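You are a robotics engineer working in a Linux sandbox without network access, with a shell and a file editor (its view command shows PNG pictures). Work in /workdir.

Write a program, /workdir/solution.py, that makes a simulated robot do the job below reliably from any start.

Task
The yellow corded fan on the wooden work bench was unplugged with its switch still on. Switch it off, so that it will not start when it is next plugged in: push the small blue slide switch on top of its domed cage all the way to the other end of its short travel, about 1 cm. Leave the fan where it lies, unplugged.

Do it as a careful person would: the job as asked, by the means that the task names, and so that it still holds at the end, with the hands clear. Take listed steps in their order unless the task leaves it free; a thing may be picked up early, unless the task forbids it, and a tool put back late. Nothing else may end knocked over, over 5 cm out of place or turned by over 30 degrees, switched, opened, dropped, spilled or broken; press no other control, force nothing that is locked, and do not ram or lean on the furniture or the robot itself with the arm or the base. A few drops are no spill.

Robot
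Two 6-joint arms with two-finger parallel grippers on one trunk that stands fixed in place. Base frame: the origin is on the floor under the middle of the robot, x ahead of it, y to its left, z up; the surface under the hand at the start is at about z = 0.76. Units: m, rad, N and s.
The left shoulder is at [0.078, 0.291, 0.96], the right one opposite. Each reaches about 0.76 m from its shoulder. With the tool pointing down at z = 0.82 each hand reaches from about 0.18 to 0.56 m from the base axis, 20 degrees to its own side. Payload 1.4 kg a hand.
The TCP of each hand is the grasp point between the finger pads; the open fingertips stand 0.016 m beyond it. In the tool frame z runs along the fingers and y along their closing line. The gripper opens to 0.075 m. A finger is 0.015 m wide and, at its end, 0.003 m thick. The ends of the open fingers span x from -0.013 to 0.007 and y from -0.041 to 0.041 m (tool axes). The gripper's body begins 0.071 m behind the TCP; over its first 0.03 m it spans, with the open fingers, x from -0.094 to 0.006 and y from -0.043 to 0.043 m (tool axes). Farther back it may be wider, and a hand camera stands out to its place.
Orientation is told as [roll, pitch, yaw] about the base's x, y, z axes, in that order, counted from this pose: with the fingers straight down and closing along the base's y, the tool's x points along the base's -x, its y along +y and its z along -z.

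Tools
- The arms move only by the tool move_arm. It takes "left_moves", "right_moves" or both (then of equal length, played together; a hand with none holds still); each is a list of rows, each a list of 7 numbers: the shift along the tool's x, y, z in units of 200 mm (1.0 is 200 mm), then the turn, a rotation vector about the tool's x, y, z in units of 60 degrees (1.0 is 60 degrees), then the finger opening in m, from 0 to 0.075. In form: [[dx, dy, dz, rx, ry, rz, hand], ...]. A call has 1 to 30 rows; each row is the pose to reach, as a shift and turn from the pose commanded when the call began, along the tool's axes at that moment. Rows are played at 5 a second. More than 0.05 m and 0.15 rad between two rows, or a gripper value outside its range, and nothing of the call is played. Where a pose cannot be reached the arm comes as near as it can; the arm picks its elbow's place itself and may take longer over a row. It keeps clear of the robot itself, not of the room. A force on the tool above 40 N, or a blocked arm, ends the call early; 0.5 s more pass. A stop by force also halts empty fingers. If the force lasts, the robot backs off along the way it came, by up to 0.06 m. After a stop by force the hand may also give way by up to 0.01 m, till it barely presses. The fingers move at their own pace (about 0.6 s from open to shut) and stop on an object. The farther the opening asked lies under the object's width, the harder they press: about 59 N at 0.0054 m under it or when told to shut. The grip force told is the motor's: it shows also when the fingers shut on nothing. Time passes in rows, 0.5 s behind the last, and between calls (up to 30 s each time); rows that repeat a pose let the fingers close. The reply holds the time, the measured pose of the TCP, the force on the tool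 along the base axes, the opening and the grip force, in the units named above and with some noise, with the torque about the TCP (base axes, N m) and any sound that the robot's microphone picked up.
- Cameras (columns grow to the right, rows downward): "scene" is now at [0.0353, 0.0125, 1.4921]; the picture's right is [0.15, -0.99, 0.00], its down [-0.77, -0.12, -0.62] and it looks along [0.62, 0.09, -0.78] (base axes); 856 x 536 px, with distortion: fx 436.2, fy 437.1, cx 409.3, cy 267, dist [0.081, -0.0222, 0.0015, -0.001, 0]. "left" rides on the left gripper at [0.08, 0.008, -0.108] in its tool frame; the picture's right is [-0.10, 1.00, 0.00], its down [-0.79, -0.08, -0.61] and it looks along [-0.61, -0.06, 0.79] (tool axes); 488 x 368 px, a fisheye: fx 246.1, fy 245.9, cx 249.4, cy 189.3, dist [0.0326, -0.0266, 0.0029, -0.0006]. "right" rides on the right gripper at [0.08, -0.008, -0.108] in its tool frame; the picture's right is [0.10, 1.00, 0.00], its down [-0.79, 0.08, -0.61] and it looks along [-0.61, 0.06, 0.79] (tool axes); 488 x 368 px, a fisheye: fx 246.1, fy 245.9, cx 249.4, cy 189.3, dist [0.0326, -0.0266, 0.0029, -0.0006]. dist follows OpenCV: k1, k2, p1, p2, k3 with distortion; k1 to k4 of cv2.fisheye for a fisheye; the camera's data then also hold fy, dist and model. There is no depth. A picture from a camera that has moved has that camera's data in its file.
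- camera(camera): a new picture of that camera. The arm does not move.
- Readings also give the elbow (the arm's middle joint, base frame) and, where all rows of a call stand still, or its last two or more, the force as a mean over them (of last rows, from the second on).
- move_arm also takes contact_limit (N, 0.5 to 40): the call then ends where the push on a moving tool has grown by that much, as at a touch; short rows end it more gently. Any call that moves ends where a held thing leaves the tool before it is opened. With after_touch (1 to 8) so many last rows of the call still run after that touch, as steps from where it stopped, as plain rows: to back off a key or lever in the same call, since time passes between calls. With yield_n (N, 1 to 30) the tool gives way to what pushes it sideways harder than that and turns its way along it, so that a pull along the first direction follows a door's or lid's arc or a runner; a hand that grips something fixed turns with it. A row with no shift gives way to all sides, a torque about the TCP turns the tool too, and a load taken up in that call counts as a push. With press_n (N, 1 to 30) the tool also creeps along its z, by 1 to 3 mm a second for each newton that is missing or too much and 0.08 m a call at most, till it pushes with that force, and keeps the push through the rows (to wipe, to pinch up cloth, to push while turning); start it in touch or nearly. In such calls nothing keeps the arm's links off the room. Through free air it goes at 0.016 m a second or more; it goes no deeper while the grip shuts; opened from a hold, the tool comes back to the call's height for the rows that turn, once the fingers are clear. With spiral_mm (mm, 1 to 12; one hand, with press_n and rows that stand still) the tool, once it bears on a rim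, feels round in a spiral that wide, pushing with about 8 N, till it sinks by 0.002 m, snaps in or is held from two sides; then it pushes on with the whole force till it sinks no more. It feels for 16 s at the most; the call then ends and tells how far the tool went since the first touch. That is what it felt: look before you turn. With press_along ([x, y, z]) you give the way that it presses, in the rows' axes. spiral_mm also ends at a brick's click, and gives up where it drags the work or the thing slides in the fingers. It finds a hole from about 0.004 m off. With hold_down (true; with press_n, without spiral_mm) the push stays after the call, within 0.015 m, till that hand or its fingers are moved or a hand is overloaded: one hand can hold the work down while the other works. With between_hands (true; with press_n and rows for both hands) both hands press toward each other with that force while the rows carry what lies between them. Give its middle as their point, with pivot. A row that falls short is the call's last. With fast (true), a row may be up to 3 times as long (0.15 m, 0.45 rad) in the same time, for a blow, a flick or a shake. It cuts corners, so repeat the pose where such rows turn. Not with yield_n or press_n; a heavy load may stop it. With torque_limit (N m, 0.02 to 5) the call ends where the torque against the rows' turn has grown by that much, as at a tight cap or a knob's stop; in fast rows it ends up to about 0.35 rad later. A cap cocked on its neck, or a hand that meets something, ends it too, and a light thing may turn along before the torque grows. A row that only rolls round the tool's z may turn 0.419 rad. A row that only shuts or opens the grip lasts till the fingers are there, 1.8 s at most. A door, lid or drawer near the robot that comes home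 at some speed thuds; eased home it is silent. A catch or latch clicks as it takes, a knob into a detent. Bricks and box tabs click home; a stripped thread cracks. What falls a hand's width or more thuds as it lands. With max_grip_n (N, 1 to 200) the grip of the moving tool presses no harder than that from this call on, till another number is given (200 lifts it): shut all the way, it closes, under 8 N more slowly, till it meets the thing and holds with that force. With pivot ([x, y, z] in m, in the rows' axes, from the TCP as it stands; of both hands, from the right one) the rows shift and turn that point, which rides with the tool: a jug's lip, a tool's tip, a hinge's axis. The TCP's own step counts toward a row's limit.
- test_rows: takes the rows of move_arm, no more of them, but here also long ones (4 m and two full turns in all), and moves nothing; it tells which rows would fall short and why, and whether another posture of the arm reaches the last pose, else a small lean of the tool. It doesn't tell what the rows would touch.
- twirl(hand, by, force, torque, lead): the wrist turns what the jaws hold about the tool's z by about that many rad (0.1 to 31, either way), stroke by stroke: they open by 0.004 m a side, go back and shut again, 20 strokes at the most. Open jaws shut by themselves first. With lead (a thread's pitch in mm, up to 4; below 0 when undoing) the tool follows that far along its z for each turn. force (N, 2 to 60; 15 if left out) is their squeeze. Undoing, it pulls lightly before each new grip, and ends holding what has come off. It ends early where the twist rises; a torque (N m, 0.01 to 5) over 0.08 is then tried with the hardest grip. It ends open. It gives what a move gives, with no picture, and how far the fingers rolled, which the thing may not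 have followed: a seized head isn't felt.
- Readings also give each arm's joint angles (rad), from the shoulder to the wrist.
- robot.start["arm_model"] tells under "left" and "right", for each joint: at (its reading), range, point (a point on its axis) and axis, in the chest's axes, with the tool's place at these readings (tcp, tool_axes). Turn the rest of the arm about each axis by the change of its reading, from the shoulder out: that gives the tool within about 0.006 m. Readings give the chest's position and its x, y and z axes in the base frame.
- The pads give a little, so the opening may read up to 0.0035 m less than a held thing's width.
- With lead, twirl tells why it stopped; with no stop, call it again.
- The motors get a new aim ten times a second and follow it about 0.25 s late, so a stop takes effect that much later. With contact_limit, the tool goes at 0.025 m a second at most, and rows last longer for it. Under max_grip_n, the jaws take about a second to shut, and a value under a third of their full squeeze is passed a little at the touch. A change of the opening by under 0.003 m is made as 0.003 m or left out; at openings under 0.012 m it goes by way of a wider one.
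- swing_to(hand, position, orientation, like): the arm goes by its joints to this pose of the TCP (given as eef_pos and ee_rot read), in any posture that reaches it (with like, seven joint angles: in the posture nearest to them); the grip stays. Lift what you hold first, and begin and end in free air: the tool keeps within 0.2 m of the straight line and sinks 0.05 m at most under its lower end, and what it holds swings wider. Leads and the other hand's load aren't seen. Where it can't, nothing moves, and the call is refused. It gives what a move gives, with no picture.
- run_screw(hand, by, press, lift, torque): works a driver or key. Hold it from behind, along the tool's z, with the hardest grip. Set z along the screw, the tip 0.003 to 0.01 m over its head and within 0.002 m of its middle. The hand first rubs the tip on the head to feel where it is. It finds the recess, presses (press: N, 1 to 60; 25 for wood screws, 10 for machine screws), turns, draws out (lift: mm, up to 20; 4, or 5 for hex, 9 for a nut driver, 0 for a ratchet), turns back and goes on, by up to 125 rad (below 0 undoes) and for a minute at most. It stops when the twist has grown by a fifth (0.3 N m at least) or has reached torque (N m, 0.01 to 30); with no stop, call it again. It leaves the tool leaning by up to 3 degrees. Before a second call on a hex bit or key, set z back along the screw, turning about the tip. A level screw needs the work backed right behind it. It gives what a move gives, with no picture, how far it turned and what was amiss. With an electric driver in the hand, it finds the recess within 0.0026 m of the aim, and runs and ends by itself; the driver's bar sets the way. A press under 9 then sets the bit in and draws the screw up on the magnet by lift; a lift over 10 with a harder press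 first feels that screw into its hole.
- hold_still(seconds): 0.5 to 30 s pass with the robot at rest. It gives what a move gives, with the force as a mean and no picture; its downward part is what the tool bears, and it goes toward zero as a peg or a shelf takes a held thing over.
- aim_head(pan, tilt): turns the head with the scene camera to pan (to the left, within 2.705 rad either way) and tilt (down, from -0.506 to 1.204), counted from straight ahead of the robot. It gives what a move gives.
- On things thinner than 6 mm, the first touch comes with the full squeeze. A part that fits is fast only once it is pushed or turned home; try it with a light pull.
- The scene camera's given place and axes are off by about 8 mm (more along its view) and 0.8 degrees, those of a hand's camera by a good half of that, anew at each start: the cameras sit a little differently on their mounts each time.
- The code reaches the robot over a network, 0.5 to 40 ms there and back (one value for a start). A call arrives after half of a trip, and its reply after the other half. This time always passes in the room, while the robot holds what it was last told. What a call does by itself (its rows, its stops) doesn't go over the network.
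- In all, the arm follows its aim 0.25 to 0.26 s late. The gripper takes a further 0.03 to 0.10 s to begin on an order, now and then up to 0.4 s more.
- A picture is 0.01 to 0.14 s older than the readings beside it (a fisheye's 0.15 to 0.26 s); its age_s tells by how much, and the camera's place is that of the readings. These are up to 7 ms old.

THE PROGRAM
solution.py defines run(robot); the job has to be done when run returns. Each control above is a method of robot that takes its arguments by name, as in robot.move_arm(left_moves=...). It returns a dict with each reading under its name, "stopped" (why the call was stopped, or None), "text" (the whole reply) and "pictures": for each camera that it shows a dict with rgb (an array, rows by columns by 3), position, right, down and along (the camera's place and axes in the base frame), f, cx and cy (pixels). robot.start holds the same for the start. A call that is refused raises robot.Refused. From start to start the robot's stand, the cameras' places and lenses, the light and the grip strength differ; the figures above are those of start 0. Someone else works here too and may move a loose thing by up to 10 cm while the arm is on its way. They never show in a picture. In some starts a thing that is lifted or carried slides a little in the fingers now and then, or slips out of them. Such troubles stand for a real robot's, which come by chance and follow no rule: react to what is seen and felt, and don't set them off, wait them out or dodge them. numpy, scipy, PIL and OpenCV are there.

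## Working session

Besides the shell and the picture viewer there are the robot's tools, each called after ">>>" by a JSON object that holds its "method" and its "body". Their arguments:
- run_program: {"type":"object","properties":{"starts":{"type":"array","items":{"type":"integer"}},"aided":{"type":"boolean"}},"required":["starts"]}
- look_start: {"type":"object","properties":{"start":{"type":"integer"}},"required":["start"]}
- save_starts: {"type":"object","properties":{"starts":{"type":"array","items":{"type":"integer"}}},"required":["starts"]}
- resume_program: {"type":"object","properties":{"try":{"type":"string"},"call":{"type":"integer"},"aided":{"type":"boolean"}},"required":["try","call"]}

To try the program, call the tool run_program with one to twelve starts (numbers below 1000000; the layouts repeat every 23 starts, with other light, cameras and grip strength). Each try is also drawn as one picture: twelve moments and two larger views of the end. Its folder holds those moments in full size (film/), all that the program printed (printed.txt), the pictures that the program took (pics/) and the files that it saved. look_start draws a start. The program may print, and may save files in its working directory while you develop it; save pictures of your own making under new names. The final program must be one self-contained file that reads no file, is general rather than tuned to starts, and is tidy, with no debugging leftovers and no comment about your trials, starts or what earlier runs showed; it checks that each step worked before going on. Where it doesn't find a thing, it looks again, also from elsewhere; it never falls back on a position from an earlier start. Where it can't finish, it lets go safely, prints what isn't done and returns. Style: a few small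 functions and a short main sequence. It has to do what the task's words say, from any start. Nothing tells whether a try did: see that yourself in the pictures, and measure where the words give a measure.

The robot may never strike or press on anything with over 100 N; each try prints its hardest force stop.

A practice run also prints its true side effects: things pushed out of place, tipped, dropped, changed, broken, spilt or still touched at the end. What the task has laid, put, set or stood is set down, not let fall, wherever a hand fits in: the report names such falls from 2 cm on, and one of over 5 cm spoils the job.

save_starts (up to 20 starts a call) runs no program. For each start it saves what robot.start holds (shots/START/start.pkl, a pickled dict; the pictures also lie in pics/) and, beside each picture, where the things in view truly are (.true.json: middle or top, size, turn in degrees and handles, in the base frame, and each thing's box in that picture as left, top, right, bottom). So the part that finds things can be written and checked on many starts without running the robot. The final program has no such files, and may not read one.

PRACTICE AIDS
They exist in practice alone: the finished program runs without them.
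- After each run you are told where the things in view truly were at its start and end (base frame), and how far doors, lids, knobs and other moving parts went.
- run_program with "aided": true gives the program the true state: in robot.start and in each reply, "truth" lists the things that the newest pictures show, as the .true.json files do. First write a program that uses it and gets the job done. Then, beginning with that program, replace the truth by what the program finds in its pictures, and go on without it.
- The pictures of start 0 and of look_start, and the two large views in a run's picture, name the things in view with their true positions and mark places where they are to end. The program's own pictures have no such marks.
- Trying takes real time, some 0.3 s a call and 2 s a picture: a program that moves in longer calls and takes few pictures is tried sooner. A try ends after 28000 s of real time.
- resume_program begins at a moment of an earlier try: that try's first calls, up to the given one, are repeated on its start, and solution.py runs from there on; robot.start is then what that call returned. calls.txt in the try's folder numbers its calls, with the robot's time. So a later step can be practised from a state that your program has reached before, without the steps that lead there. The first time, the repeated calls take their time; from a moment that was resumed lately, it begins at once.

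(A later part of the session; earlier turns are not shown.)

>>> {"method": "run_program", "body": {"starts": [1,2,3,4,5,6,7,8,9,10,11,12], "aided": true}}

```text
start 1: the program ran to its end; ended at 16 s after 17 calls; force stops 0; side effects: none; picture: runs/009_start1/film.png
truly, at the start (base frame, m): desk fan switch middle [0.643, -0.112, 0.905], slid to 0.012 (shut 0.0, open 0.012); desk fan motor cage middle [0.635, -0.134, 0.843], turned -6.0 degrees; tester screwdriver middle [0.595, 0.072, 0.768], turned -16.0 degrees; desk fan cord middle [0.587, -0.4, 0.784]; desk fan impeller middle [0.636, -0.125, 0.797], turned to -0.0 degrees (shut 0.0, open 360.0); desk fan plug middle [0.596, -0.403, 0.767], turned 94.0 degrees; desk fan middle [0.636, -0.125, 0.776], turned -6.0 degrees; paint brush middle [0.608, 0.18, 0.768], turned -1.0 degrees
truly, at the end (base frame, m): desk fan switch middle [0.643, -0.112, 0.905], slid to 0.012 (shut 0.0, open 0.012); desk fan motor cage middle [0.635, -0.134, 0.843], turned -6.0 degrees; desk fan screw 4 middle [0.552, -0.192, 0.792], turned -6.0 degrees; desk fan impeller middle [0.636, -0.125, 0.797], turned to -0.0 degrees (shut 0.0, open 360.0); desk fan screw 1 middle [0.569, -0.041, 0.792], turned -6.0 degrees; desk fan middle [0.636, -0.125, 0.776], turned -6.0 degrees; desk fan cord middle [0.587, -0.4, 0.784]; desk fan plug middle [0.596, -0.403, 0.767], turned 94.0 degrees; tester screwdriver middle [0.595, 0.072, 0.768], turned -16.0 degrees; screw dish middle [0.778, 0.071, 0.772], turned -96.0 degrees; paint brush middle [0.608, 0.18, 0.768], turned -1.0 degrees; spray bottle middle [0.836, 0.236, 0.895], turned -76.0 degrees; spray bottle trigger middle [0.827, 0.271, 0.985],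 turned to -0.0 degrees (shut 0.0, open 20.0)
truly, parts that move: desk fan switch slides from 0 (shut) to 12 (open) mm: 12 at the start, 12 to 12 on the way, 12 at the end; desk fan impeller turns from 0 (shut) to 360 (open) degrees: -0 at the start, -0 to -0 on the way, -0 at the end; tool drawer slides from 0 (shut) to 320 (open) mm: 0 at the start, 0 to 0 on the way, 0 at the end; spray bottle trigger turns from 0 (shut) to 20 (open) degrees: -0 at the start, -0 to -0 on the way, -0 at the end
 0.217, 0.032], "yaw": -6.0, "tilt": 0, "foot_top_z": [0.76, 0.792]}, {"name": "desk fan motor cage", "centre": [0.635, -0.134, 0.843], "size": [0.18, 0.198, 0.116], "yaw": -6.0, "tilt": 0, "foot_top_z": [0.785, 0.9]}]
left cmd [ 0.5462 -0.0812  1.005 ] [ 0.     -0.95   -0.1107] got [-0.0007 -0.0003  0.0037] [-0.009  -0.001   0.0007] F [-10.2, 10.5, -4.8] gap 0.0749 0.1 None []
SEE left [{"name": "desk fan switch", "centre": [0.643, -0.112, 0.905], "moves": "slides", "axis": [0.99, -0.11, 0.0], "now": 0.012, "shut_open": [0.0, 0.012]}, {"name": "desk fan", "centre": [0.636, -0.125, 0.776], "size": [0.217, 0.217, 0.032], "yaw": -6.0, "tilt": 0, "foot_top_z": [0.76, 0.792]}, {"name": "desk fan motor cage", "centre": [0.635, -0.134, 0.843], "size": [0.18, 0.198, 0.116], "yaw": -6.0, "tilt": 0, "foot_top_z": [0.785, 0.9]}]
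left cmd [ 0.6232 -0.1098  0.955 ] [ 0.     -1.1    -0.1107] got [-0.032   0.0093  0.0285] [-0.032   0.048   0.0217] F [-4.0, 3.3, 1.0] gap 0.0399 0.0 None []
SEE left [{"name": "desk fan switch", "centre": [0.643, -0.112, 0.905], "moves": "slides", "axis": [0.99, -0.11, 0.0], "now": 0.012, "shut_open": [0.0, 0.012]}, {"name": "desk fan", "centre": [0.636, -0.125, 0.776], "size": [0.217, 0.217, 0.032], "yaw": -6.0, "tilt": 0, "foot_top_z": [0.76, 0.792]}, {"name": "desk fan motor cage", "centre": [0.635, -0.134, 0.843], "size": [0.18, 0.198, 0.116], "yaw": -6.0, "tilt": 0, "foot_top_z": [0.785, 0.9]}]
left cmd [ 0.6361 -0.1112  0.933 ] [ 0.     -1.1    -0.1107] got [-0.0317  0.0116  0.0228] [-0.021   0.048   0.0197] F [-3.7, 2.0, 0.1] gap 0.0399 0.0 None []
SEE left [{"name": "desk fan switch", "centre": [0.643, -0.112, 0.905], "moves": "slides", "axis": [0.99, -0.11, 0.0], "now": 0.012, "shut_open": [0.0, 0.012]}, {"name": "desk fan", "centre": [0.636, -0.125, 0.776], "size": [0.217, 0.217, 0.032], "yaw": -6.0, "tilt": 0, "foot_top_z": [0.76, 0.792]}, {"name": "desk fan motor cage", "centre": [0.635, -0.134, 0.843], "size": [0.18, 0.198, 0.116], "yaw": -6.0, "tilt": 0, "foot_top_z": [0.785, 0.9]}]
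SEE right [{"name": "desk fan switch", "centre": [0.643, -0.112, 0.905], "moves": "slides", "axis": [0.99, -0.11, 0.0], "now": 0.012, "shut_open": [0.0, 0.012]}, {"name": "desk fan", "centre": [0.636, -0.125, 0.776], "size": [0.217, 0.217, 0.032], "yaw": -6.0, "tilt": 0, "foot_top_z": [0.76, 0.792]}, {"name": "desk fan motor cage", "centre": [0.635, -0.134, 0.843], "size": [0.18, 0.198, 0.116], "yaw": -6.0, "tilt": 0, "foot_top_z": [0.785, 0.9]}]

start 2: the program ran to its end; ended at 16 s after 17 calls; force stops 0; side effects: none; picture: runs/009_start2/film.png
truly, at the start (base frame, m): desk fan switch middle [0.614, 0.006, 0.905], slid to 0.012 (shut 0.0, open 0.012); desk fan motor cage middle [0.609, -0.018, 0.843], turned 3.0 degrees; tester screwdriver middle [0.537, 0.179, 0.768], turned -7.0 degrees; desk fan impeller middle [0.609, -0.009, 0.797], turned to -0.0 degrees (shut 0.0, open 360.0); desk fan cord middle [0.604, -0.288, 0.784]; desk fan middle [0.609, -0.009, 0.776], turned 3.0 degrees; paint brush middle [0.533, 0.288, 0.768], turned 8.0 degrees; desk fan plug middle [0.613, -0.29, 0.767], turned 103.0 degrees
truly, at the end (base frame, m): desk fan switch middle [0.614, 0.006, 0.905], slid to 0.012 (shut 0.0, open 0.012); desk fan motor cage middle [0.609, -0.018, 0.843], turned 3.0 degrees; desk fan screw 4 middle [0.537, -0.088, 0.792], turned 3.0 degrees; desk fan impeller middle [0.609, -0.009, 0.797], turned to -0.0 degrees (shut 0.0, open 360.0); desk fan middle [0.609, -0.009, 0.776], turned 3.0 degrees; desk fan screw 1 middle [0.529, 0.063, 0.792], turned 3.0 degrees; desk fan cord middle [0.604, -0.288, 0.784]; desk fan plug middle [0.613, -0.29, 0.767], turned 103.0 degrees; tester screwdriver middle [0.537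, 0.179, 0.768], turned -7.0 degrees; screw dish middle [0.718, 0.207, 0.772], turned -87.0 degrees; paint brush middle [0.533, 0.288, 0.768], turned 8.0 degrees; spray bottle middle [0.749, 0.379, 0.895], turned -67.0 degrees; spray bottle trigger middle [0.734, 0.413, 0.985], turned to -0.0 degrees (shut 0.0, open 20.0)
truly, parts that move: desk fan switch slides from 0 (shut) to 12 (open) mm: 12 at the start, 12 to 12 on the way, 12 at the end; desk fan impeller turns from 0 (shut) to 360 (open) degrees: -0 at the start, -0 to -0 on the way, -0 at the end; spray bottle trigger turns from 0 (shut) to 20 (open) degrees: -0 at the start, -0 to -0 on the way, -0 at the end
2]}, {"name": "desk fan", "centre": [0.609, -0.009, 0.776], "size": [0.217, 0.217, 0.032], "yaw": 3.0, "tilt": 0, "foot_top_z": [0.76, 0.792]}, {"name": "desk fan motor cage", "centre": [0.609, -0.018, 0.843], "size": [0.18, 0.198, 0.116], "yaw": 3.0, "tilt": 0, "foot_top_z": [0.785, 0.9]}]
left cmd [0.513 0.021 1.005] [ 0.   -0.95  0.05] got [0.0005 0.0044 0.0018] [ 0.007  0.007 -0.008] F [-4.1, 3.6, -0.3] gap 0.075 0.1 None []
SEE left [{"name": "desk fan switch", "centre": [0.614, 0.006, 0.905], "moves": "slides", "axis": [1.0, 0.05, 0.0], "now": 0.012, "shut_open": [0.0, 0.012]}, {"name": "desk fan", "centre": [0.609, -0.009, 0.776], "size": [0.217, 0.217, 0.032], "yaw": 3.0, "tilt": 0, "foot_top_z": [0.76, 0.792]}, {"name": "desk fan motor cage", "centre": [0.609, -0.018, 0.843], "size": [0.18, 0.198, 0.116], "yaw": 3.0, "tilt": 0, "foot_top_z": [0.785, 0.9]}]
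left cmd [0.594 0.005 0.955] [ 0.   -1.1   0.05] got [-0.0026  0.0002  0.001 ] [-0.01   0.005  0.006] F [-4.8, 3.8, -0.6] gap 0.04 0.1 None []
SEE left [{"name": "desk fan switch", "centre": [0.614, 0.006, 0.905], "moves": "slides", "axis": [1.0, 0.05, 0.0], "now": 0.012, "shut_open": [0.0, 0.012]}, {"name": "desk fan", "centre": [0.609, -0.009, 0.776], "size": [0.217, 0.217, 0.032], "yaw": 3.0, "tilt": 0, "foot_top_z": [0.76, 0.792]}, {"name": "desk fan motor cage", "centre": [0.609, -0.018, 0.843], "size": [0.18, 0.198, 0.116], "yaw": 3.0, "tilt": 0, "foot_top_z": [0.785, 0.9]}]
left cmd [0.607  0.0057 0.933 ] [ 0.   -1.1   0.05] got [-0.0028  0.002   0.0018] [0.004 0.006 0.002] F [-4.8, 3.4, -0.2] gap 0.04 0.0 None []
SEE left [{"name": "desk fan switch", "centre": [0.614, 0.006, 0.905], "moves": "slides", "axis": [1.0, 0.05, 0.0], "now": 0.012, "shut_open": [0.0, 0.012]}, {"name": "desk fan", "centre": [0.609, -0.009, 0.776], "size": [0.217, 0.217, 0.032], "yaw": 3.0, "tilt": 0, "foot_top_z": [0.76, 0.792]}, {"name": "desk fan motor cage", "centre": [0.609, -0.018, 0.843], "size": [0.18, 0.198, 0.116], "yaw": 3.0, "tilt": 0, "foot_top_z": [0.785, 0.9]}]
SEE right [{"name": "desk fan switch", "centre": [0.614, 0.006, 0.905], "moves": "slides", "axis": [1.0, 0.05, 0.0], "now": 0.012, "shut_open": [0.0, 0.012]}, {"name": "desk fan", "centre": [0.609, -0.009, 0.776], "size": [0.217, 0.217, 0.032], "yaw": 3.0, "tilt": 0, "foot_top_z": [0.76, 0.792]}, {"name": "desk fan motor cage", "centre": [0.609, -0.018, 0.843], "size": [0.18, 0.198, 0.116], "yaw": 3.0, "tilt": 0, "foot_top_z": [0.785, 0.9]}]

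start 3: the program ran to its end; ended at 15 s after 17 calls; force stops 0; side effects: none; picture: runs/009_start3/film.png
truly, at the start (base frame, m): desk fan switch middle [0.64, 0.08, 0.905], slid to 0.012 (shut 0.0, open 0.012); tester screwdriver middle [0.557, 0.25, 0.768], turned -5.0 degrees; desk fan motor cage middle [0.636, 0.056, 0.843], turned 5.0 degrees; desk fan impeller middle [0.635, 0.065, 0.797], turned to -0.0 degrees (shut 0.0, open 360.0); paint brush middle [0.548, 0.358, 0.768], turned 10.0 degrees; desk fan middle [0.635, 0.065, 0.776], turned 5.0 degrees; spares drawer middle [0.433, -0.25, 0.644], slid to 0.0 (shut 0.0, open 0.32)
truly, at the end (base frame, m): desk fan switch middle [0.64, 0.08, 0.905], slid to 0.012 (shut 0.0, open 0.012); desk fan motor cage middle [0.636, 0.056, 0.843], turned 5.0 degrees; desk fan screw 4 middle [0.567, -0.017, 0.792], turned 5.0 degrees; desk fan impeller middle [0.635, 0.065, 0.797], turned to -0.0 degrees (shut 0.0, open 360.0); desk fan middle [0.635, 0.065, 0.776], turned 5.0 degrees; desk fan screw 1 middle [0.553, 0.134, 0.792], turned 5.0 degrees; desk fan cord middle [0.641, -0.214, 0.784]; desk fan plug middle [0.651, -0.216, 0.767], turned 105.0 degrees; tester screwdriver middle [0.557, 0.25, 0.768], turned -5.0 degrees; screw dish middle [0.736, 0.285, 0.772], turned -85.0 degrees; paint brush middle [0.548, 0.358, 0.768], turned 10.0 degrees; spares drawer middle [0.433, -0.25, 0.644], slid to 0.0 (shut 0.0, open 0.32); spray bottle middle [0.76, 0.458, 0.895], turned -65.0 degrees; spray bottle trigger middle [0.744, 0.491, 0.985], turned to -0.0 degrees (shut 0.0, open 20.0)
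truly, parts that move: desk fan switch slides from 0 (shut) to 12 (open) mm: 12 at the start, 12 to 12 on the way, 12 at the end; desk fan impeller turns from 0 (shut) to 360 (open) degrees: -0 at the start, -0 to -0 on the way, -0 at the end; spares drawer slides from 0 (shut) to 320 (open) mm: 0 at the start, 0 to 0 on the way, 0 at the end; spray bottle trigger turns from 0 (shut) to 20 (open) degrees: -0 at the start, -0 to -0 on the way, -0 at the end
k fan", "centre": [0.635, 0.065, 0.776], "size": [0.217, 0.217, 0.032], "yaw": 5.0, "tilt": 0, "foot_top_z": [0.76, 0.792]}, {"name": "desk fan motor cage", "centre": [0.636, 0.056, 0.843], "size": [0.18, 0.198, 0.116], "yaw": 5.0, "tilt": 0, "foot_top_z": [0.785, 0.9]}]
left cmd [0.5382 0.091  1.005 ] [-0.     -0.95    0.0898] got [-0.0021  0.0012  0.0023] [-0.002   0.006  -0.0018] F [0.4, 0.9, 1.7] gap 0.075 0.0 None []
SEE left [{"name": "desk fan switch", "centre": [0.64, 0.08, 0.905], "moves": "slides", "axis": [1.0, 0.09, 0.0], "now": 0.012, "shut_open": [0.0, 0.012]}, {"name": "desk fan", "centre": [0.635, 0.065, 0.776], "size": [0.217, 0.217, 0.032], "yaw": 5.0, "tilt": 0, "foot_top_z": [0.76, 0.792]}, {"name": "desk fan motor cage", "centre": [0.636, 0.056, 0.843], "size": [0.18, 0.198, 0.116], "yaw": 5.0, "tilt": 0, "foot_top_z": [0.785, 0.9]}]
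left cmd [0.62   0.0782 0.955 ] [-0.     -1.1     0.0898] got [-0.004  -0.0031  0.0024] [-0.014   0.004   0.0042] F [-5.8, 2.2, -0.4] gap 0.04 0.0 None []
SEE left [{"name": "desk fan switch", "centre": [0.64, 0.08, 0.905], "moves": "slides", "axis": [1.0, 0.09, 0.0], "now": 0.012, "shut_open": [0.0, 0.012]}, {"name": "desk fan", "centre": [0.635, 0.065, 0.776], "size": [0.217, 0.217, 0.032], "yaw": 5.0, "tilt": 0, "foot_top_z": [0.76, 0.792]}, {"name": "desk fan motor cage", "centre": [0.636, 0.056, 0.843], "size": [0.18, 0.198, 0.116], "yaw": 5.0, "tilt": 0, "foot_top_z": [0.785, 0.9]}]
left cmd [0.633  0.0794 0.933 ] [-0.     -1.1     0.0898] got [-0.0038 -0.0011 -0.0003] [ 0.005   0.007  -0.0048] F [-5.2, 2.7, 0.9] gap 0.04 0.0 None []
SEE left [{"name": "desk fan switch", "centre": [0.64, 0.08, 0.905], "moves": "slides", "axis": [1.0, 0.09, 0.0], "now": 0.012, "shut_open": [0.0, 0.012]}, {"name": "desk fan", "centre": [0.635, 0.065, 0.776], "size": [0.217, 0.217, 0.032], "yaw": 5.0, "tilt": 0, "foot_top_z": [0.76, 0.792]}, {"name": "desk fan motor cage", "centre": [0.636, 0.056, 0.843], "size": [0.18, 0.198, 0.116], "yaw": 5.0, "tilt": 0, "foot_top_z": [0.785, 0.9]}]
SEE right [{"name": "desk fan switch", "centre": [0.64, 0.08, 0.905], "moves": "slides", "axis": [1.0, 0.09, 0.0], "now": 0.012, "shut_open": [0.0, 0.012]}, {"name": "desk fan", "centre": [0.635, 0.065, 0.776], "size": [0.217, 0.217, 0.032], "yaw": 5.0, "tilt": 0, "foot_top_z": [0.76, 0.792]}, {"name": "desk fan motor cage", "centre": [0.636, 0.056, 0.843], "size": [0.18, 0.198, 0.116], "yaw": 5.0, "tilt": 0, "foot_top_z": [0.785, 0.9]}]

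start 4: the program ran to its end; ended at 16 s after 17 calls; force stops 0; side effects: none; picture: runs/009_start4/film.png
truly, at the start (base frame, m): desk fan switch middle [0.626, 0.004, 0.905], slid to 0.012 (shut 0.0, open 0.012); tester screwdriver middle [0.544, 0.175, 0.768], turned -5.0 degrees; desk fan motor cage middle [0.622, -0.02, 0.843], turned 5.0 degrees; paint brush middle [0.536, 0.284, 0.768], turned 10.0 degrees; desk fan impeller middle [0.621, -0.01, 0.797], turned to -0.0 degrees (shut 0.0, open 360.0); desk fan middle [0.621, -0.01, 0.776], turned 5.0 degrees
truly, at the end (base frame, m): desk fan switch middle [0.626, 0.004, 0.905], slid to 0.012 (shut 0.0, open 0.012); desk fan motor cage middle [0.622, -0.02, 0.843], turned 5.0 degrees; desk fan screw 4 middle [0.552, -0.092, 0.792], turned 5.0 degrees; desk fan impeller middle [0.621, -0.01, 0.797], turned to -0.0 degrees (shut 0.0, open 360.0); desk fan middle [0.621, -0.01, 0.776], turned 5.0 degrees; desk fan screw 1 middle [0.539, 0.059, 0.792], turned 5.0 degrees; desk fan cord middle [0.625, -0.289, 0.784]; desk fan plug middle [0.634, -0.291, 0.767], turned 105.0 degrees; tester screwdriver middle [0.544, 0.175, 0.768], turned -5.0 degrees; screw dish middle [0.723, 0.209, 0.772], turned -85.0 degrees; paint brush middle [0.536, 0.284, 0.768], turned 10.0 degrees; spares drawer middle [0.416, -0.324, 0.644], slid to 0.0 (shut 0.0, open 0.32); spray bottle middle [0.748, 0.382, 0.895], turned -65.0 degrees; spray bottle trigger middle [0.733, 0.415, 0.985], turned to -0.0 degrees (shut 0.0, open 20.0)
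truly, parts that move: desk fan switch slides from 0 (shut) to 12 (open) mm: 12 at the start, 12 to 12 on the way, 12 at the end; desk fan impeller turns from 0 (shut) to 360 (open) degrees: -0 at the start, -0 to -0 on the way, -0 at the end; spares drawer slides from 0 (shut) to 320 (open) mm: 0 at the start, 0 to 0 on the way, 0 at the end; spray bottle trigger turns from 0 (shut) to 20 (open) degrees: -0 at the start, -0 to -0 on the way, -0 at the end
"centre": [0.621, -0.01, 0.776], "size": [0.217, 0.217, 0.032], "yaw": 5.0, "tilt": 0, "foot_top_z": [0.76, 0.792]}, {"name": "desk fan motor cage", "centre": [0.622, -0.02, 0.843], "size": [0.18, 0.198, 0.116], "yaw": 5.0, "tilt": 0, "foot_top_z": [0.785, 0.9]}]
left cmd [0.5244 0.016  1.005 ] [ 0.     -0.95    0.0798] got [-0.0026  0.0022  0.0031] [-0.002   0.006  -0.0028] F [-3.9, 4.5, -1.7] gap 0.0749 0.1 None []
SEE left [{"name": "desk fan switch", "centre": [0.626, 0.004, 0.905], "moves": "slides", "axis": [1.0, 0.08, 0.0], "now": 0.012, "shut_open": [0.0, 0.012]}, {"name": "desk fan", "centre": [0.621, -0.01, 0.776], "size": [0.217, 0.217, 0.032], "yaw": 5.0, "tilt": 0, "foot_top_z": [0.76, 0.792]}, {"name": "desk fan motor cage", "centre": [0.622, -0.02, 0.843], "size": [0.18, 0.198, 0.116], "yaw": 5.0, "tilt": 0, "foot_top_z": [0.785, 0.9]}]
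left cmd [0.606  0.0024 0.955 ] [-0.     -1.1     0.0798] got [-0.0061 -0.0011  0.0019] [-0.005   0.009   0.0022] F [-5.3, 4.2, -0.2] gap 0.04 0.0 None []
SEE left [{"name": "desk fan switch", "centre": [0.626, 0.004, 0.905], "moves": "slides", "axis": [1.0, 0.08, 0.0], "now": 0.012, "shut_open": [0.0, 0.012]}, {"name": "desk fan", "centre": [0.621, -0.01, 0.776], "size": [0.217, 0.217, 0.032], "yaw": 5.0, "tilt": 0, "foot_top_z": [0.76, 0.792]}, {"name": "desk fan motor cage", "centre": [0.622, -0.02, 0.843], "size": [0.18, 0.198, 0.116], "yaw": 5.0, "tilt": 0, "foot_top_z": [0.785, 0.9]}]
left cmd [0.619  0.0034 0.933 ] [-0.     -1.1     0.0798] got [-0.0043  0.0011  0.0013] [0.009  0.006  0.0022] F [-5.5, 3.4, 0.0] gap 0.04 0.1 None []
SEE left [{"name": "desk fan switch", "centre": [0.626, 0.004, 0.905], "moves": "slides", "axis": [1.0, 0.08, 0.0], "now": 0.012, "shut_open": [0.0, 0.012]}, {"name": "desk fan", "centre": [0.621, -0.01, 0.776], "size": [0.217, 0.217, 0.032], "yaw": 5.0, "tilt": 0, "foot_top_z": [0.76, 0.792]}, {"name": "desk fan motor cage", "centre": [0.622, -0.02, 0.843], "size": [0.18, 0.198, 0.116], "yaw": 5.0, "tilt": 0, "foot_top_z": [0.785, 0.9]}]
SEE right [{"name": "desk fan switch", "centre": [0.626, 0.004, 0.905], "moves": "slides", "axis": [1.0, 0.08, 0.0], "now": 0.012, "shut_open": [0.0, 0.012]}, {"name": "desk fan", "centre": [0.621, -0.01, 0.776], "size": [0.217, 0.217, 0.032], "yaw": 5.0, "tilt": 0, "foot_top_z": [0.76, 0.792]}, {"name": "desk fan motor cage", "centre": [0.622, -0.02, 0.843], "size": [0.18, 0.198, 0.116], "yaw": 5.0, "tilt": 0, "foot_top_z": [0.785, 0.9]}]

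start 5: the program ran to its end; ended at 15 s after 17 calls; force stops 0; side effects: none; picture: runs/009_start5/film.png
truly, at the start (base frame, m): desk fan switch middle [0.652, -0.004, 0.905], slid to 0.012 (shut 0.0, open 0.012); tester screwdriver middle [0.588, 0.175, 0.768], turned -11.0 degrees; desk fan motor cage middle [0.646, -0.027, 0.843], turned -1.0 degrees; paint brush middle [0.591, 0.283, 0.768], turned 4.0 degrees; spares drawer middle [0.411, -0.309, 0.644], slid to 0.0 (shut 0.0, open 0.32); desk fan cord middle [0.622, -0.296, 0.784]; desk fan impeller middle [0.646, -0.018, 0.797], turned to -0.0 degrees (shut 0.0, open 360.0); desk fan plug middle [0.631, -0.299, 0.767], turned 99.0 degrees; desk fan middle [0.646, -0.018, 0.776], turned -1.0 degrees
truly, at the end (base frame, m): desk fan switch middle [0.653, -0.004, 0.905], slid to 0.012 (shut 0.0, open 0.012); desk fan motor cage middle [0.646, -0.027, 0.843], turned -1.0 degrees; desk fan screw 4 middle [0.569, -0.092, 0.792], turned -1.0 degrees; desk fan impeller middle [0.646, -0.018, 0.797], turned to 0.0 degrees (shut 0.0, open 360.0); desk fan middle [0.646, -0.018, 0.776], turned -1.0 degrees; desk fan screw 1 middle [0.572, 0.06, 0.792], turned -1.0 degrees; desk fan cord middle [0.622, -0.296, 0.784]; desk fan plug middle [0.631, -0.299, 0.767], turned 99.0 degrees; tester screwdriver middle [0.588, 0.175, 0.768], turned -11.0 degrees; screw dish middle [0.77, 0.19, 0.772], turned -91.0 degrees; paint brush middle [0.591, 0.283, 0.768], turned 4.0 degrees; spray bottle middle [0.812, 0.36, 0.895], turned -71.0 degrees; spray bottle trigger middle [0.8, 0.394, 0.985], turned to -0.0 degrees (shut 0.0, open 20.0)
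truly, parts that move: desk fan switch slides from 0 (shut) to 12 (open) mm: 12 at the start, 12 to 12 on the way, 12 at the end; spares drawer slides from 0 (shut) to 320 (open) mm: 0 at the start, 0 to 0 on the way, 0 at the end; desk fan impeller turns from 0 (shut) to 360 (open) degrees: -0 at the start, -0 to -0 on the way, 0 at the end; spray bottle trigger turns from 0 (shut) to 20 (open) degrees: -0 at the start, -0 to -0 on the way, -0 at the end
6, -0.018, 0.776], "size": [0.217, 0.217, 0.032], "yaw": -1.0, "tilt": 0, "foot_top_z": [0.76, 0.792]}, {"name": "desk fan motor cage", "centre": [0.646, -0.027, 0.843], "size": [0.18, 0.198, 0.116], "yaw": -1.0, "tilt": 0, "foot_top_z": [0.785, 0.9]}]
left cmd [0.5524 0.018  1.005 ] [-0.   -0.95 -0.02] got [-0.0018  0.0035  0.003 ] [-0.005  0.001 -0.004] F [-5.9, 4.3, -1.9] gap 0.0749 0.0 None []
SEE left [{"name": "desk fan switch", "centre": [0.652, -0.004, 0.905], "moves": "slides", "axis": [1.0, -0.02, 0.0], "now": 0.012, "shut_open": [0.0, 0.012]}, {"name": "desk fan", "centre": [0.646, -0.018, 0.776], "size": [0.217, 0.217, 0.032], "yaw": -1.0, "tilt": 0, "foot_top_z": [0.76, 0.792]}, {"name": "desk fan motor cage", "centre": [0.646, -0.027, 0.843], "size": [0.18, 0.198, 0.116], "yaw": -1.0, "tilt": 0, "foot_top_z": [0.785, 0.9]}]
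left cmd [ 0.632  -0.0036  0.955 ] [-0.   -1.1  -0.02] got [-0.0029 -0.0032  0.0045] [-0.024  0.006  0.015] F [-6.6, 4.9, -0.8] gap 0.0402 0.1 None []
SEE left [{"name": "desk fan switch", "centre": [0.652, -0.004, 0.905], "moves": "slides", "axis": [1.0, -0.02, 0.0], "now": 0.012, "shut_open": [0.0, 0.012]}, {"name": "desk fan", "centre": [0.646, -0.018, 0.776], "size": [0.217, 0.217, 0.032], "yaw": -1.0, "tilt": 0, "foot_top_z": [0.76, 0.792]}, {"name": "desk fan motor cage", "centre": [0.646, -0.027, 0.843], "size": [0.18, 0.198, 0.116], "yaw": -1.0, "tilt": 0, "foot_top_z": [0.785, 0.9]}]
left cmd [ 0.645  -0.0039  0.933 ] [-0.   -1.1  -0.02] got [-0.0023 -0.0014  0.005 ] [-0.016  0.002  0.014] F [-5.7, 4.1, -0.2] gap 0.0402 0.1 None []
SEE left [{"name": "desk fan switch", "centre": [0.653, -0.004, 0.905], "moves": "slides", "axis": [1.0, -0.02, 0.0], "now": 0.012, "shut_open": [0.0, 0.012]}, {"name": "desk fan", "centre": [0.646, -0.018, 0.776], "size": [0.217, 0.217, 0.032], "yaw": -1.0, "tilt": 0, "foot_top_z": [0.76, 0.792]}, {"name": "desk fan motor cage", "centre": [0.646, -0.027, 0.843], "size": [0.18, 0.198, 0.116], "yaw": -1.0, "tilt": 0, "foot_top_z": [0.785, 0.9]}]
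SEE right [{"name": "desk fan switch", "centre": [0.653, -0.004, 0.905], "moves": "slides", "axis": [1.0, -0.02, 0.0], "now": 0.012, "shut_open": [0.0, 0.012]}, {"name": "desk fan", "centre": [0.646, -0.018, 0.776], "size": [0.217, 0.217, 0.032], "yaw": -1.0, "tilt": 0, "foot_top_z": [0.76, 0.792]}, {"name": "desk fan motor cage", "centre": [0.646, -0.027, 0.843], "size": [0.18, 0.198, 0.116], "yaw": -1.0, "tilt": 0, "foot_top_z": [0.785, 0.9]}]

start 6: the program ran to its end; ended at 16 s after 17 calls; force stops 0; side effects: none; picture: runs/009_start6/film.png
truly, at the start (base frame, m): desk fan switch middle [0.652, 0.102, 0.905], slid to 0.012 (shut 0.0, open 0.012); tester screwdriver middle [0.566, 0.272, 0.768], turned -4.0 degrees; desk fan motor cage middle [0.649, 0.079, 0.843], turned 6.0 degrees; desk fan impeller middle [0.648, 0.088, 0.797], turned to -0.0 degrees (shut 0.0, open 360.0); desk fan middle [0.648, 0.088, 0.776], turned 6.0 degrees; paint brush middle [0.556, 0.38, 0.768], turned 11.0 degrees; spares drawer middle [0.45, -0.23, 0.644], slid to 0.0 (shut 0.0, open 0.32)
truly, at the end (base frame, m): desk fan switch middle [0.652, 0.102, 0.905], slid to 0.012 (shut 0.0, open 0.012); desk fan motor cage middle [0.649, 0.079, 0.843], turned 6.0 degrees; desk fan screw 4 middle [0.58, 0.004, 0.792], turned 6.0 degrees; desk fan impeller middle [0.648, 0.088, 0.797], turned to -0.0 degrees (shut 0.0, open 360.0); desk fan middle [0.648, 0.088, 0.776], turned 6.0 degrees; desk fan screw 1 middle [0.564, 0.155, 0.792], turned 6.0 degrees; desk fan cord middle [0.658, -0.191, 0.784]; desk fan plug middle [0.667, -0.193, 0.767], turned 106.0 degrees; tester screwdriver middle [0.566, 0.272, 0.768], turned -4.0 degrees; screw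 dish middle [0.745, 0.309, 0.772], turned -84.0 degrees; spares drawer middle [0.45, -0.23, 0.644], slid to 0.0 (shut 0.0, open 0.32); paint brush middle [0.556, 0.38, 0.768], turned 11.0 degrees; spray bottle middle [0.766, 0.483, 0.895], turned -64.0 degrees; spray bottle trigger middle [0.75, 0.516, 0.985], turned to -0.0 degrees (shut 0.0, open 20.0)
truly, parts that move: desk fan switch slides from 0 (shut) to 12 (open) mm: 12 at the start, 12 to 12 on the way, 12 at the end; desk fan impeller turns from 0 (shut) to 360 (open) degrees: -0 at the start, -0 to -0 on the way, -0 at the end; spares drawer slides from 0 (shut) to 320 (open) mm: 0 at the start, 0 to 0 on the way, 0 at the end; spray bottle trigger turns from 0 (shut) to 20 (open) degrees: -0 at the start, -0 to -0 on the way, -0 at the end
 [0.648, 0.088, 0.776], "size": [0.217, 0.217, 0.032], "yaw": 6.0, "tilt": 0, "foot_top_z": [0.76, 0.792]}, {"name": "desk fan motor cage", "centre": [0.649, 0.079, 0.843], "size": [0.18, 0.198, 0.116], "yaw": 6.0, "tilt": 0, "foot_top_z": [0.785, 0.9]}]
left cmd [0.5508 0.1108 1.005 ] [ 0.     -0.95    0.1107] got [-0.0037  0.0025 -0.0015] [ 0.005   0.013  -0.0097] F [-8.1, 5.2, -2.7] gap 0.0749 0.1 None []
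SEE left [{"name": "desk fan switch", "centre": [0.652, 0.102, 0.905], "moves": "slides", "axis": [0.99, 0.11, 0.0], "now": 0.012, "shut_open": [0.0, 0.012]}, {"name": "desk fan", "centre": [0.648, 0.088, 0.776], "size": [0.217, 0.217, 0.032], "yaw": 6.0, "tilt": 0, "foot_top_z": [0.76, 0.792]}, {"name": "desk fan motor cage", "centre": [0.649, 0.079, 0.843], "size": [0.18, 0.198, 0.116], "yaw": 6.0, "tilt": 0, "foot_top_z": [0.785, 0.9]}]
left cmd [0.6322 0.0998 0.955 ] [-0.     -1.1     0.1107] got [-0.0044 -0.0018  0.0004] [ 0.      0.008  -0.0007] F [-8.8, 4.6, -0.8] gap 0.04 0.0 None []
SEE left [{"name": "desk fan switch", "centre": [0.652, 0.102, 0.905], "moves": "slides", "axis": [0.99, 0.11, 0.0], "now": 0.012, "shut_open": [0.0, 0.012]}, {"name": "desk fan", "centre": [0.648, 0.088, 0.776], "size": [0.217, 0.217, 0.032], "yaw": 6.0, "tilt": 0, "foot_top_z": [0.76, 0.792]}, {"name": "desk fan motor cage", "centre": [0.649, 0.079, 0.843], "size": [0.18, 0.198, 0.116], "yaw": 6.0, "tilt": 0, "foot_top_z": [0.785, 0.9]}]
left cmd [0.6451 0.1012 0.933 ] [-0.     -1.1     0.1107] got [-0.0046 -0.0006 -0.0001] [ 0.012   0.008  -0.0047] F [-10.0, 4.5, -1.0] gap 0.04 0.0 None []
SEE left [{"name": "desk fan switch", "centre": [0.652, 0.102, 0.905], "moves": "slides", "axis": [0.99, 0.11, 0.0], "now": 0.012, "shut_open": [0.0, 0.012]}, {"name": "desk fan", "centre": [0.648, 0.088, 0.776], "size": [0.217, 0.217, 0.032], "yaw": 6.0, "tilt": 0, "foot_top_z": [0.76, 0.792]}, {"name": "desk fan motor cage", "centre": [0.649, 0.079, 0.843], "size": [0.18, 0.198, 0.116], "yaw": 6.0, "tilt": 0, "foot_top_z": [0.785, 0.9]}]
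SEE right [{"name": "desk fan switch", "centre": [0.652, 0.102, 0.905], "moves": "slides", "axis": [0.99, 0.11, 0.0], "now": 0.012, "shut_open": [0.0, 0.012]}, {"name": "desk fan", "centre": [0.648, 0.088, 0.776], "size": [0.217, 0.217, 0.032], "yaw": 6.0, "tilt": 0, "foot_top_z": [0.76, 0.792]}, {"name": "desk fan motor cage", "centre": [0.649, 0.079, 0.843], "size": [0.18, 0.198, 0.116], "yaw": 6.0, "tilt": 0, "foot_top_z": [0.785, 0.9]}]

start 7: the program ran to its end; ended at 16 s after 17 calls; force stops 0; side effects: none; picture: runs/009_start7/film.png
truly, at the start (base frame, m): desk fan switch middle [0.657, -0.012, 0.905], slid to 0.012 (shut 0.0, open 0.012); tester screwdriver middle [0.582, 0.162, 0.768], turned -7.0 degrees; desk fan motor cage middle [0.652, -0.036, 0.843], turned 3.0 degrees; paint brush middle [0.578, 0.27, 0.768], turned 8.0 degrees
truly, at the end (base frame, m): desk fan switch middle [0.657, -0.012, 0.905], slid to 0.012 (shut 0.0, open 0.012); desk fan motor cage middle [0.652, -0.036, 0.843], turned 3.0 degrees; desk fan screw 4 middle [0.579, -0.106, 0.792], turned 3.0 degrees; desk fan impeller middle [0.652, -0.027, 0.797], turned to -0.0 degrees (shut 0.0, open 360.0); desk fan middle [0.652, -0.027, 0.776], turned 3.0 degrees; desk fan screw 1 middle [0.572, 0.046, 0.792], turned 3.0 degrees; desk fan cord middle [0.645, -0.306, 0.784]; desk fan plug middle [0.654, -0.308, 0.767], turned 103.0 degrees; tester screwdriver middle [0.582, 0.162, 0.768], turned -7.0 degrees; screw dish middle [0.762, 0.188, 0.772], turned -87.0 degrees; paint brush middle [0.578, 0.27, 0.768], turned 8.0 degrees; spares drawer middle [0.434, -0.332, 0.644], slid to 0.0 (shut 0.0, open 0.32); spray bottle middle [0.794,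 0.36, 0.895], turned -67.0 degrees; spray bottle trigger middle [0.78, 0.394, 0.985], turned to -0.0 degrees (shut 0.0, open 20.0)
truly, parts that move: desk fan switch slides from 0 (shut) to 12 (open) mm: 12 at the start, 12 to 12 on the way, 12 at the end; tool drawer slides from 0 (shut) to 320 (open) mm: 0 at the start, 0 to 0 on the way, 0 at the end; spares drawer slides from 0 (shut) to 320 (open) mm: 0 at the start, 0 to 0 on the way, 0 at the end; desk fan impeller turns from 0 (shut) to 360 (open) degrees: -0 at the start, -0 to -0 on the way, -0 at the end; spray bottle trigger turns from 0 (shut) to 20 (open) degrees: -0 at the start, -0 to -0 on the way, -0 at the end
an", "centre": [0.652, -0.027, 0.776], "size": [0.217, 0.217, 0.032], "yaw": 3.0, "tilt": 0, "foot_top_z": [0.76, 0.792]}, {"name": "desk fan motor cage", "centre": [0.652, -0.036, 0.843], "size": [0.18, 0.198, 0.116], "yaw": 3.0, "tilt": 0, "foot_top_z": [0.785, 0.9]}]
left cmd [0.5562 0.004  1.005 ] [-0.   -0.95  0.04] got [-0.0005  0.001   0.0027] [-0.011  0.002  0.002] F [-6.9, 7.8, -3.1] gap 0.075 0.1 None []
SEE left [{"name": "desk fan switch", "centre": [0.657, -0.012, 0.905], "moves": "slides", "axis": [1.0, 0.04, 0.0], "now": 0.012, "shut_open": [0.0, 0.012]}, {"name": "desk fan", "centre": [0.652, -0.027, 0.776], "size": [0.217, 0.217, 0.032], "yaw": 3.0, "tilt": 0, "foot_top_z": [0.76, 0.792]}, {"name": "desk fan motor cage", "centre": [0.652, -0.036, 0.843], "size": [0.18, 0.198, 0.116], "yaw": 3.0, "tilt": 0, "foot_top_z": [0.785, 0.9]}]
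left cmd [ 0.637  -0.0128  0.955 ] [ 0.   -1.1   0.04] got [-0.0035 -0.0008  0.0026] [-0.01   0.004  0.007] F [-6.1, 4.2, -0.6] gap 0.04 0.4 None []
SEE left [{"name": "desk fan switch", "centre": [0.657, -0.012, 0.905], "moves": "slides", "axis": [1.0, 0.04, 0.0], "now": 0.012, "shut_open": [0.0, 0.012]}, {"name": "desk fan", "centre": [0.652, -0.027, 0.776], "size": [0.217, 0.217, 0.032], "yaw": 3.0, "tilt": 0, "foot_top_z": [0.76, 0.792]}, {"name": "desk fan motor cage", "centre": [0.652, -0.036, 0.843], "size": [0.18, 0.198, 0.116], "yaw": 3.0, "tilt": 0, "foot_top_z": [0.785, 0.9]}]
left cmd [ 0.65   -0.0123  0.933 ] [ 0.   -1.1   0.04] got [-0.0034  0.0002  0.0017] [-0.     0.004  0.005] F [-6.9, 3.8, 0.4] gap 0.04 0.0 None []
SEE left [{"name": "desk fan switch", "centre": [0.657, -0.012, 0.905], "moves": "slides", "axis": [1.0, 0.04, 0.0], "now": 0.012, "shut_open": [0.0, 0.012]}, {"name": "desk fan", "centre": [0.652, -0.027, 0.776], "size": [0.217, 0.217, 0.032], "yaw": 3.0, "tilt": 0, "foot_top_z": [0.76, 0.792]}, {"name": "desk fan motor cage", "centre": [0.652, -0.036, 0.843], "size": [0.18, 0.198, 0.116], "yaw": 3.0, "tilt": 0, "foot_top_z": [0.785, 0.9]}]
SEE right [{"name": "desk fan switch", "centre": [0.657, -0.012, 0.905], "moves": "slides", "axis": [1.0, 0.04, 0.0], "now": 0.012, "shut_open": [0.0, 0.012]}, {"name": "desk fan", "centre": [0.652, -0.027, 0.776], "size": [0.217, 0.217, 0.032], "yaw": 3.0, "tilt": 0, "foot_top_z": [0.76, 0.792]}, {"name": "desk fan motor cage", "centre": [0.652, -0.036, 0.843], "size": [0.18, 0.198, 0.116], "yaw": 3.0, "tilt": 0, "foot_top_z": [0.785, 0.9]}]

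start 8: the program crashed; ended at 0 s after 1 calls; force stops 0; side effects: none; picture: runs/009_start8/film.png
truly, at the start (base frame, m): desk fan switch middle [0.647, 0.033, 0.905], slid to 0.012 (shut 0.0, open 0.012); tester screwdriver middle [0.573, 0.208, 0.768], turned -8.0 degrees; desk fan motor cage middle [0.642, 0.009, 0.843], turned 2.0 degrees; paint brush middle [0.571, 0.316, 0.768], turned 7.0 degrees; spares drawer middle [0.422, -0.285, 0.644], slid to 0.0 (shut 0.0, open 0.32); desk fan cord middle [0.633, -0.26, 0.784]; desk fan impeller middle [0.642, 0.019, 0.797], turned to -0.0 degrees (shut 0.0, open 360.0); desk fan plug middle [0.642, -0.263, 0.767], turned 102.0 degrees; desk fan middle [0.642, 0.019, 0.776], turned 2.0 degrees
truly, at the end (base frame, m): desk fan switch middle [0.647, 0.033, 0.905], slid to 0.012 (shut 0.0, open 0.012); tester screwdriver middle [0.573, 0.208, 0.768], turned -8.0 degrees; desk fan motor cage middle [0.642, 0.009, 0.843], turned 2.0 degrees; paint brush middle [0.571, 0.316, 0.768], turned 7.0 degrees; spares drawer middle [0.422, -0.285, 0.644], slid to 0.0 (shut 0.0, open 0.32); desk fan cord middle [0.633, -0.26, 0.784]; desk fan impeller middle [0.642, 0.019, 0.797], turned to -0.0 degrees (shut 0.0, open 360.0); desk fan plug middle [0.642, -0.263, 0.767], turned 102.0 degrees; desk fan middle [0.642, 0.019, 0.776], turned 2.0 degrees
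truly, parts that move: desk fan switch slides from 0 (shut) to 12 (open) mm: 12 at the start, 12 to 12 on the way, 12 at the end; spares drawer slides from 0 (shut) to 320 (open) mm: 0 at the start, 0 to 0 on the way, 0 at the end; desk fan impeller turns from 0 (shut) to 360 (open) degrees: -0 at the start, -0 to -0 on the way, -0 at the end
Traceback (most recent call last):
  File "solution.py", line 38, in run
    r=Rr.go([0.33,-0.27,1.03],rot([0,-0.5,0.2]))
  File "solution.py", line 17, in go
    rep=s.r.move_arm(**{s.side+'_moves':[[float(x) for x in r] for r in s.rows(p,R,gap,step,hold)]},**kw)
Refused: 0.0752 is not a number from 0 to 0.075

start 9: the program ran to its end; ended at 16 s after 17 calls; force stops 0; side effects: none; picture: runs/009_start9/film.png
truly, at the start (base frame, m): desk fan switch middle [0.635, 0.107, 0.905], slid to 0.012 (shut 0.0, open 0.012); tester screwdriver middle [0.547, 0.276, 0.768], turned -3.0 degrees; desk fan motor cage middle [0.632, 0.083, 0.843], turned 7.0 degrees; paint brush middle [0.536, 0.384, 0.768], turned 12.0 degrees; desk fan impeller middle [0.63, 0.093, 0.797], turned to -0.0 degrees (shut 0.0, open 360.0); desk fan middle [0.63, 0.093, 0.776], turned 7.0 degrees; spares drawer middle [0.435, -0.227, 0.644], slid to 0.0 (shut 0.0, open 0.32)
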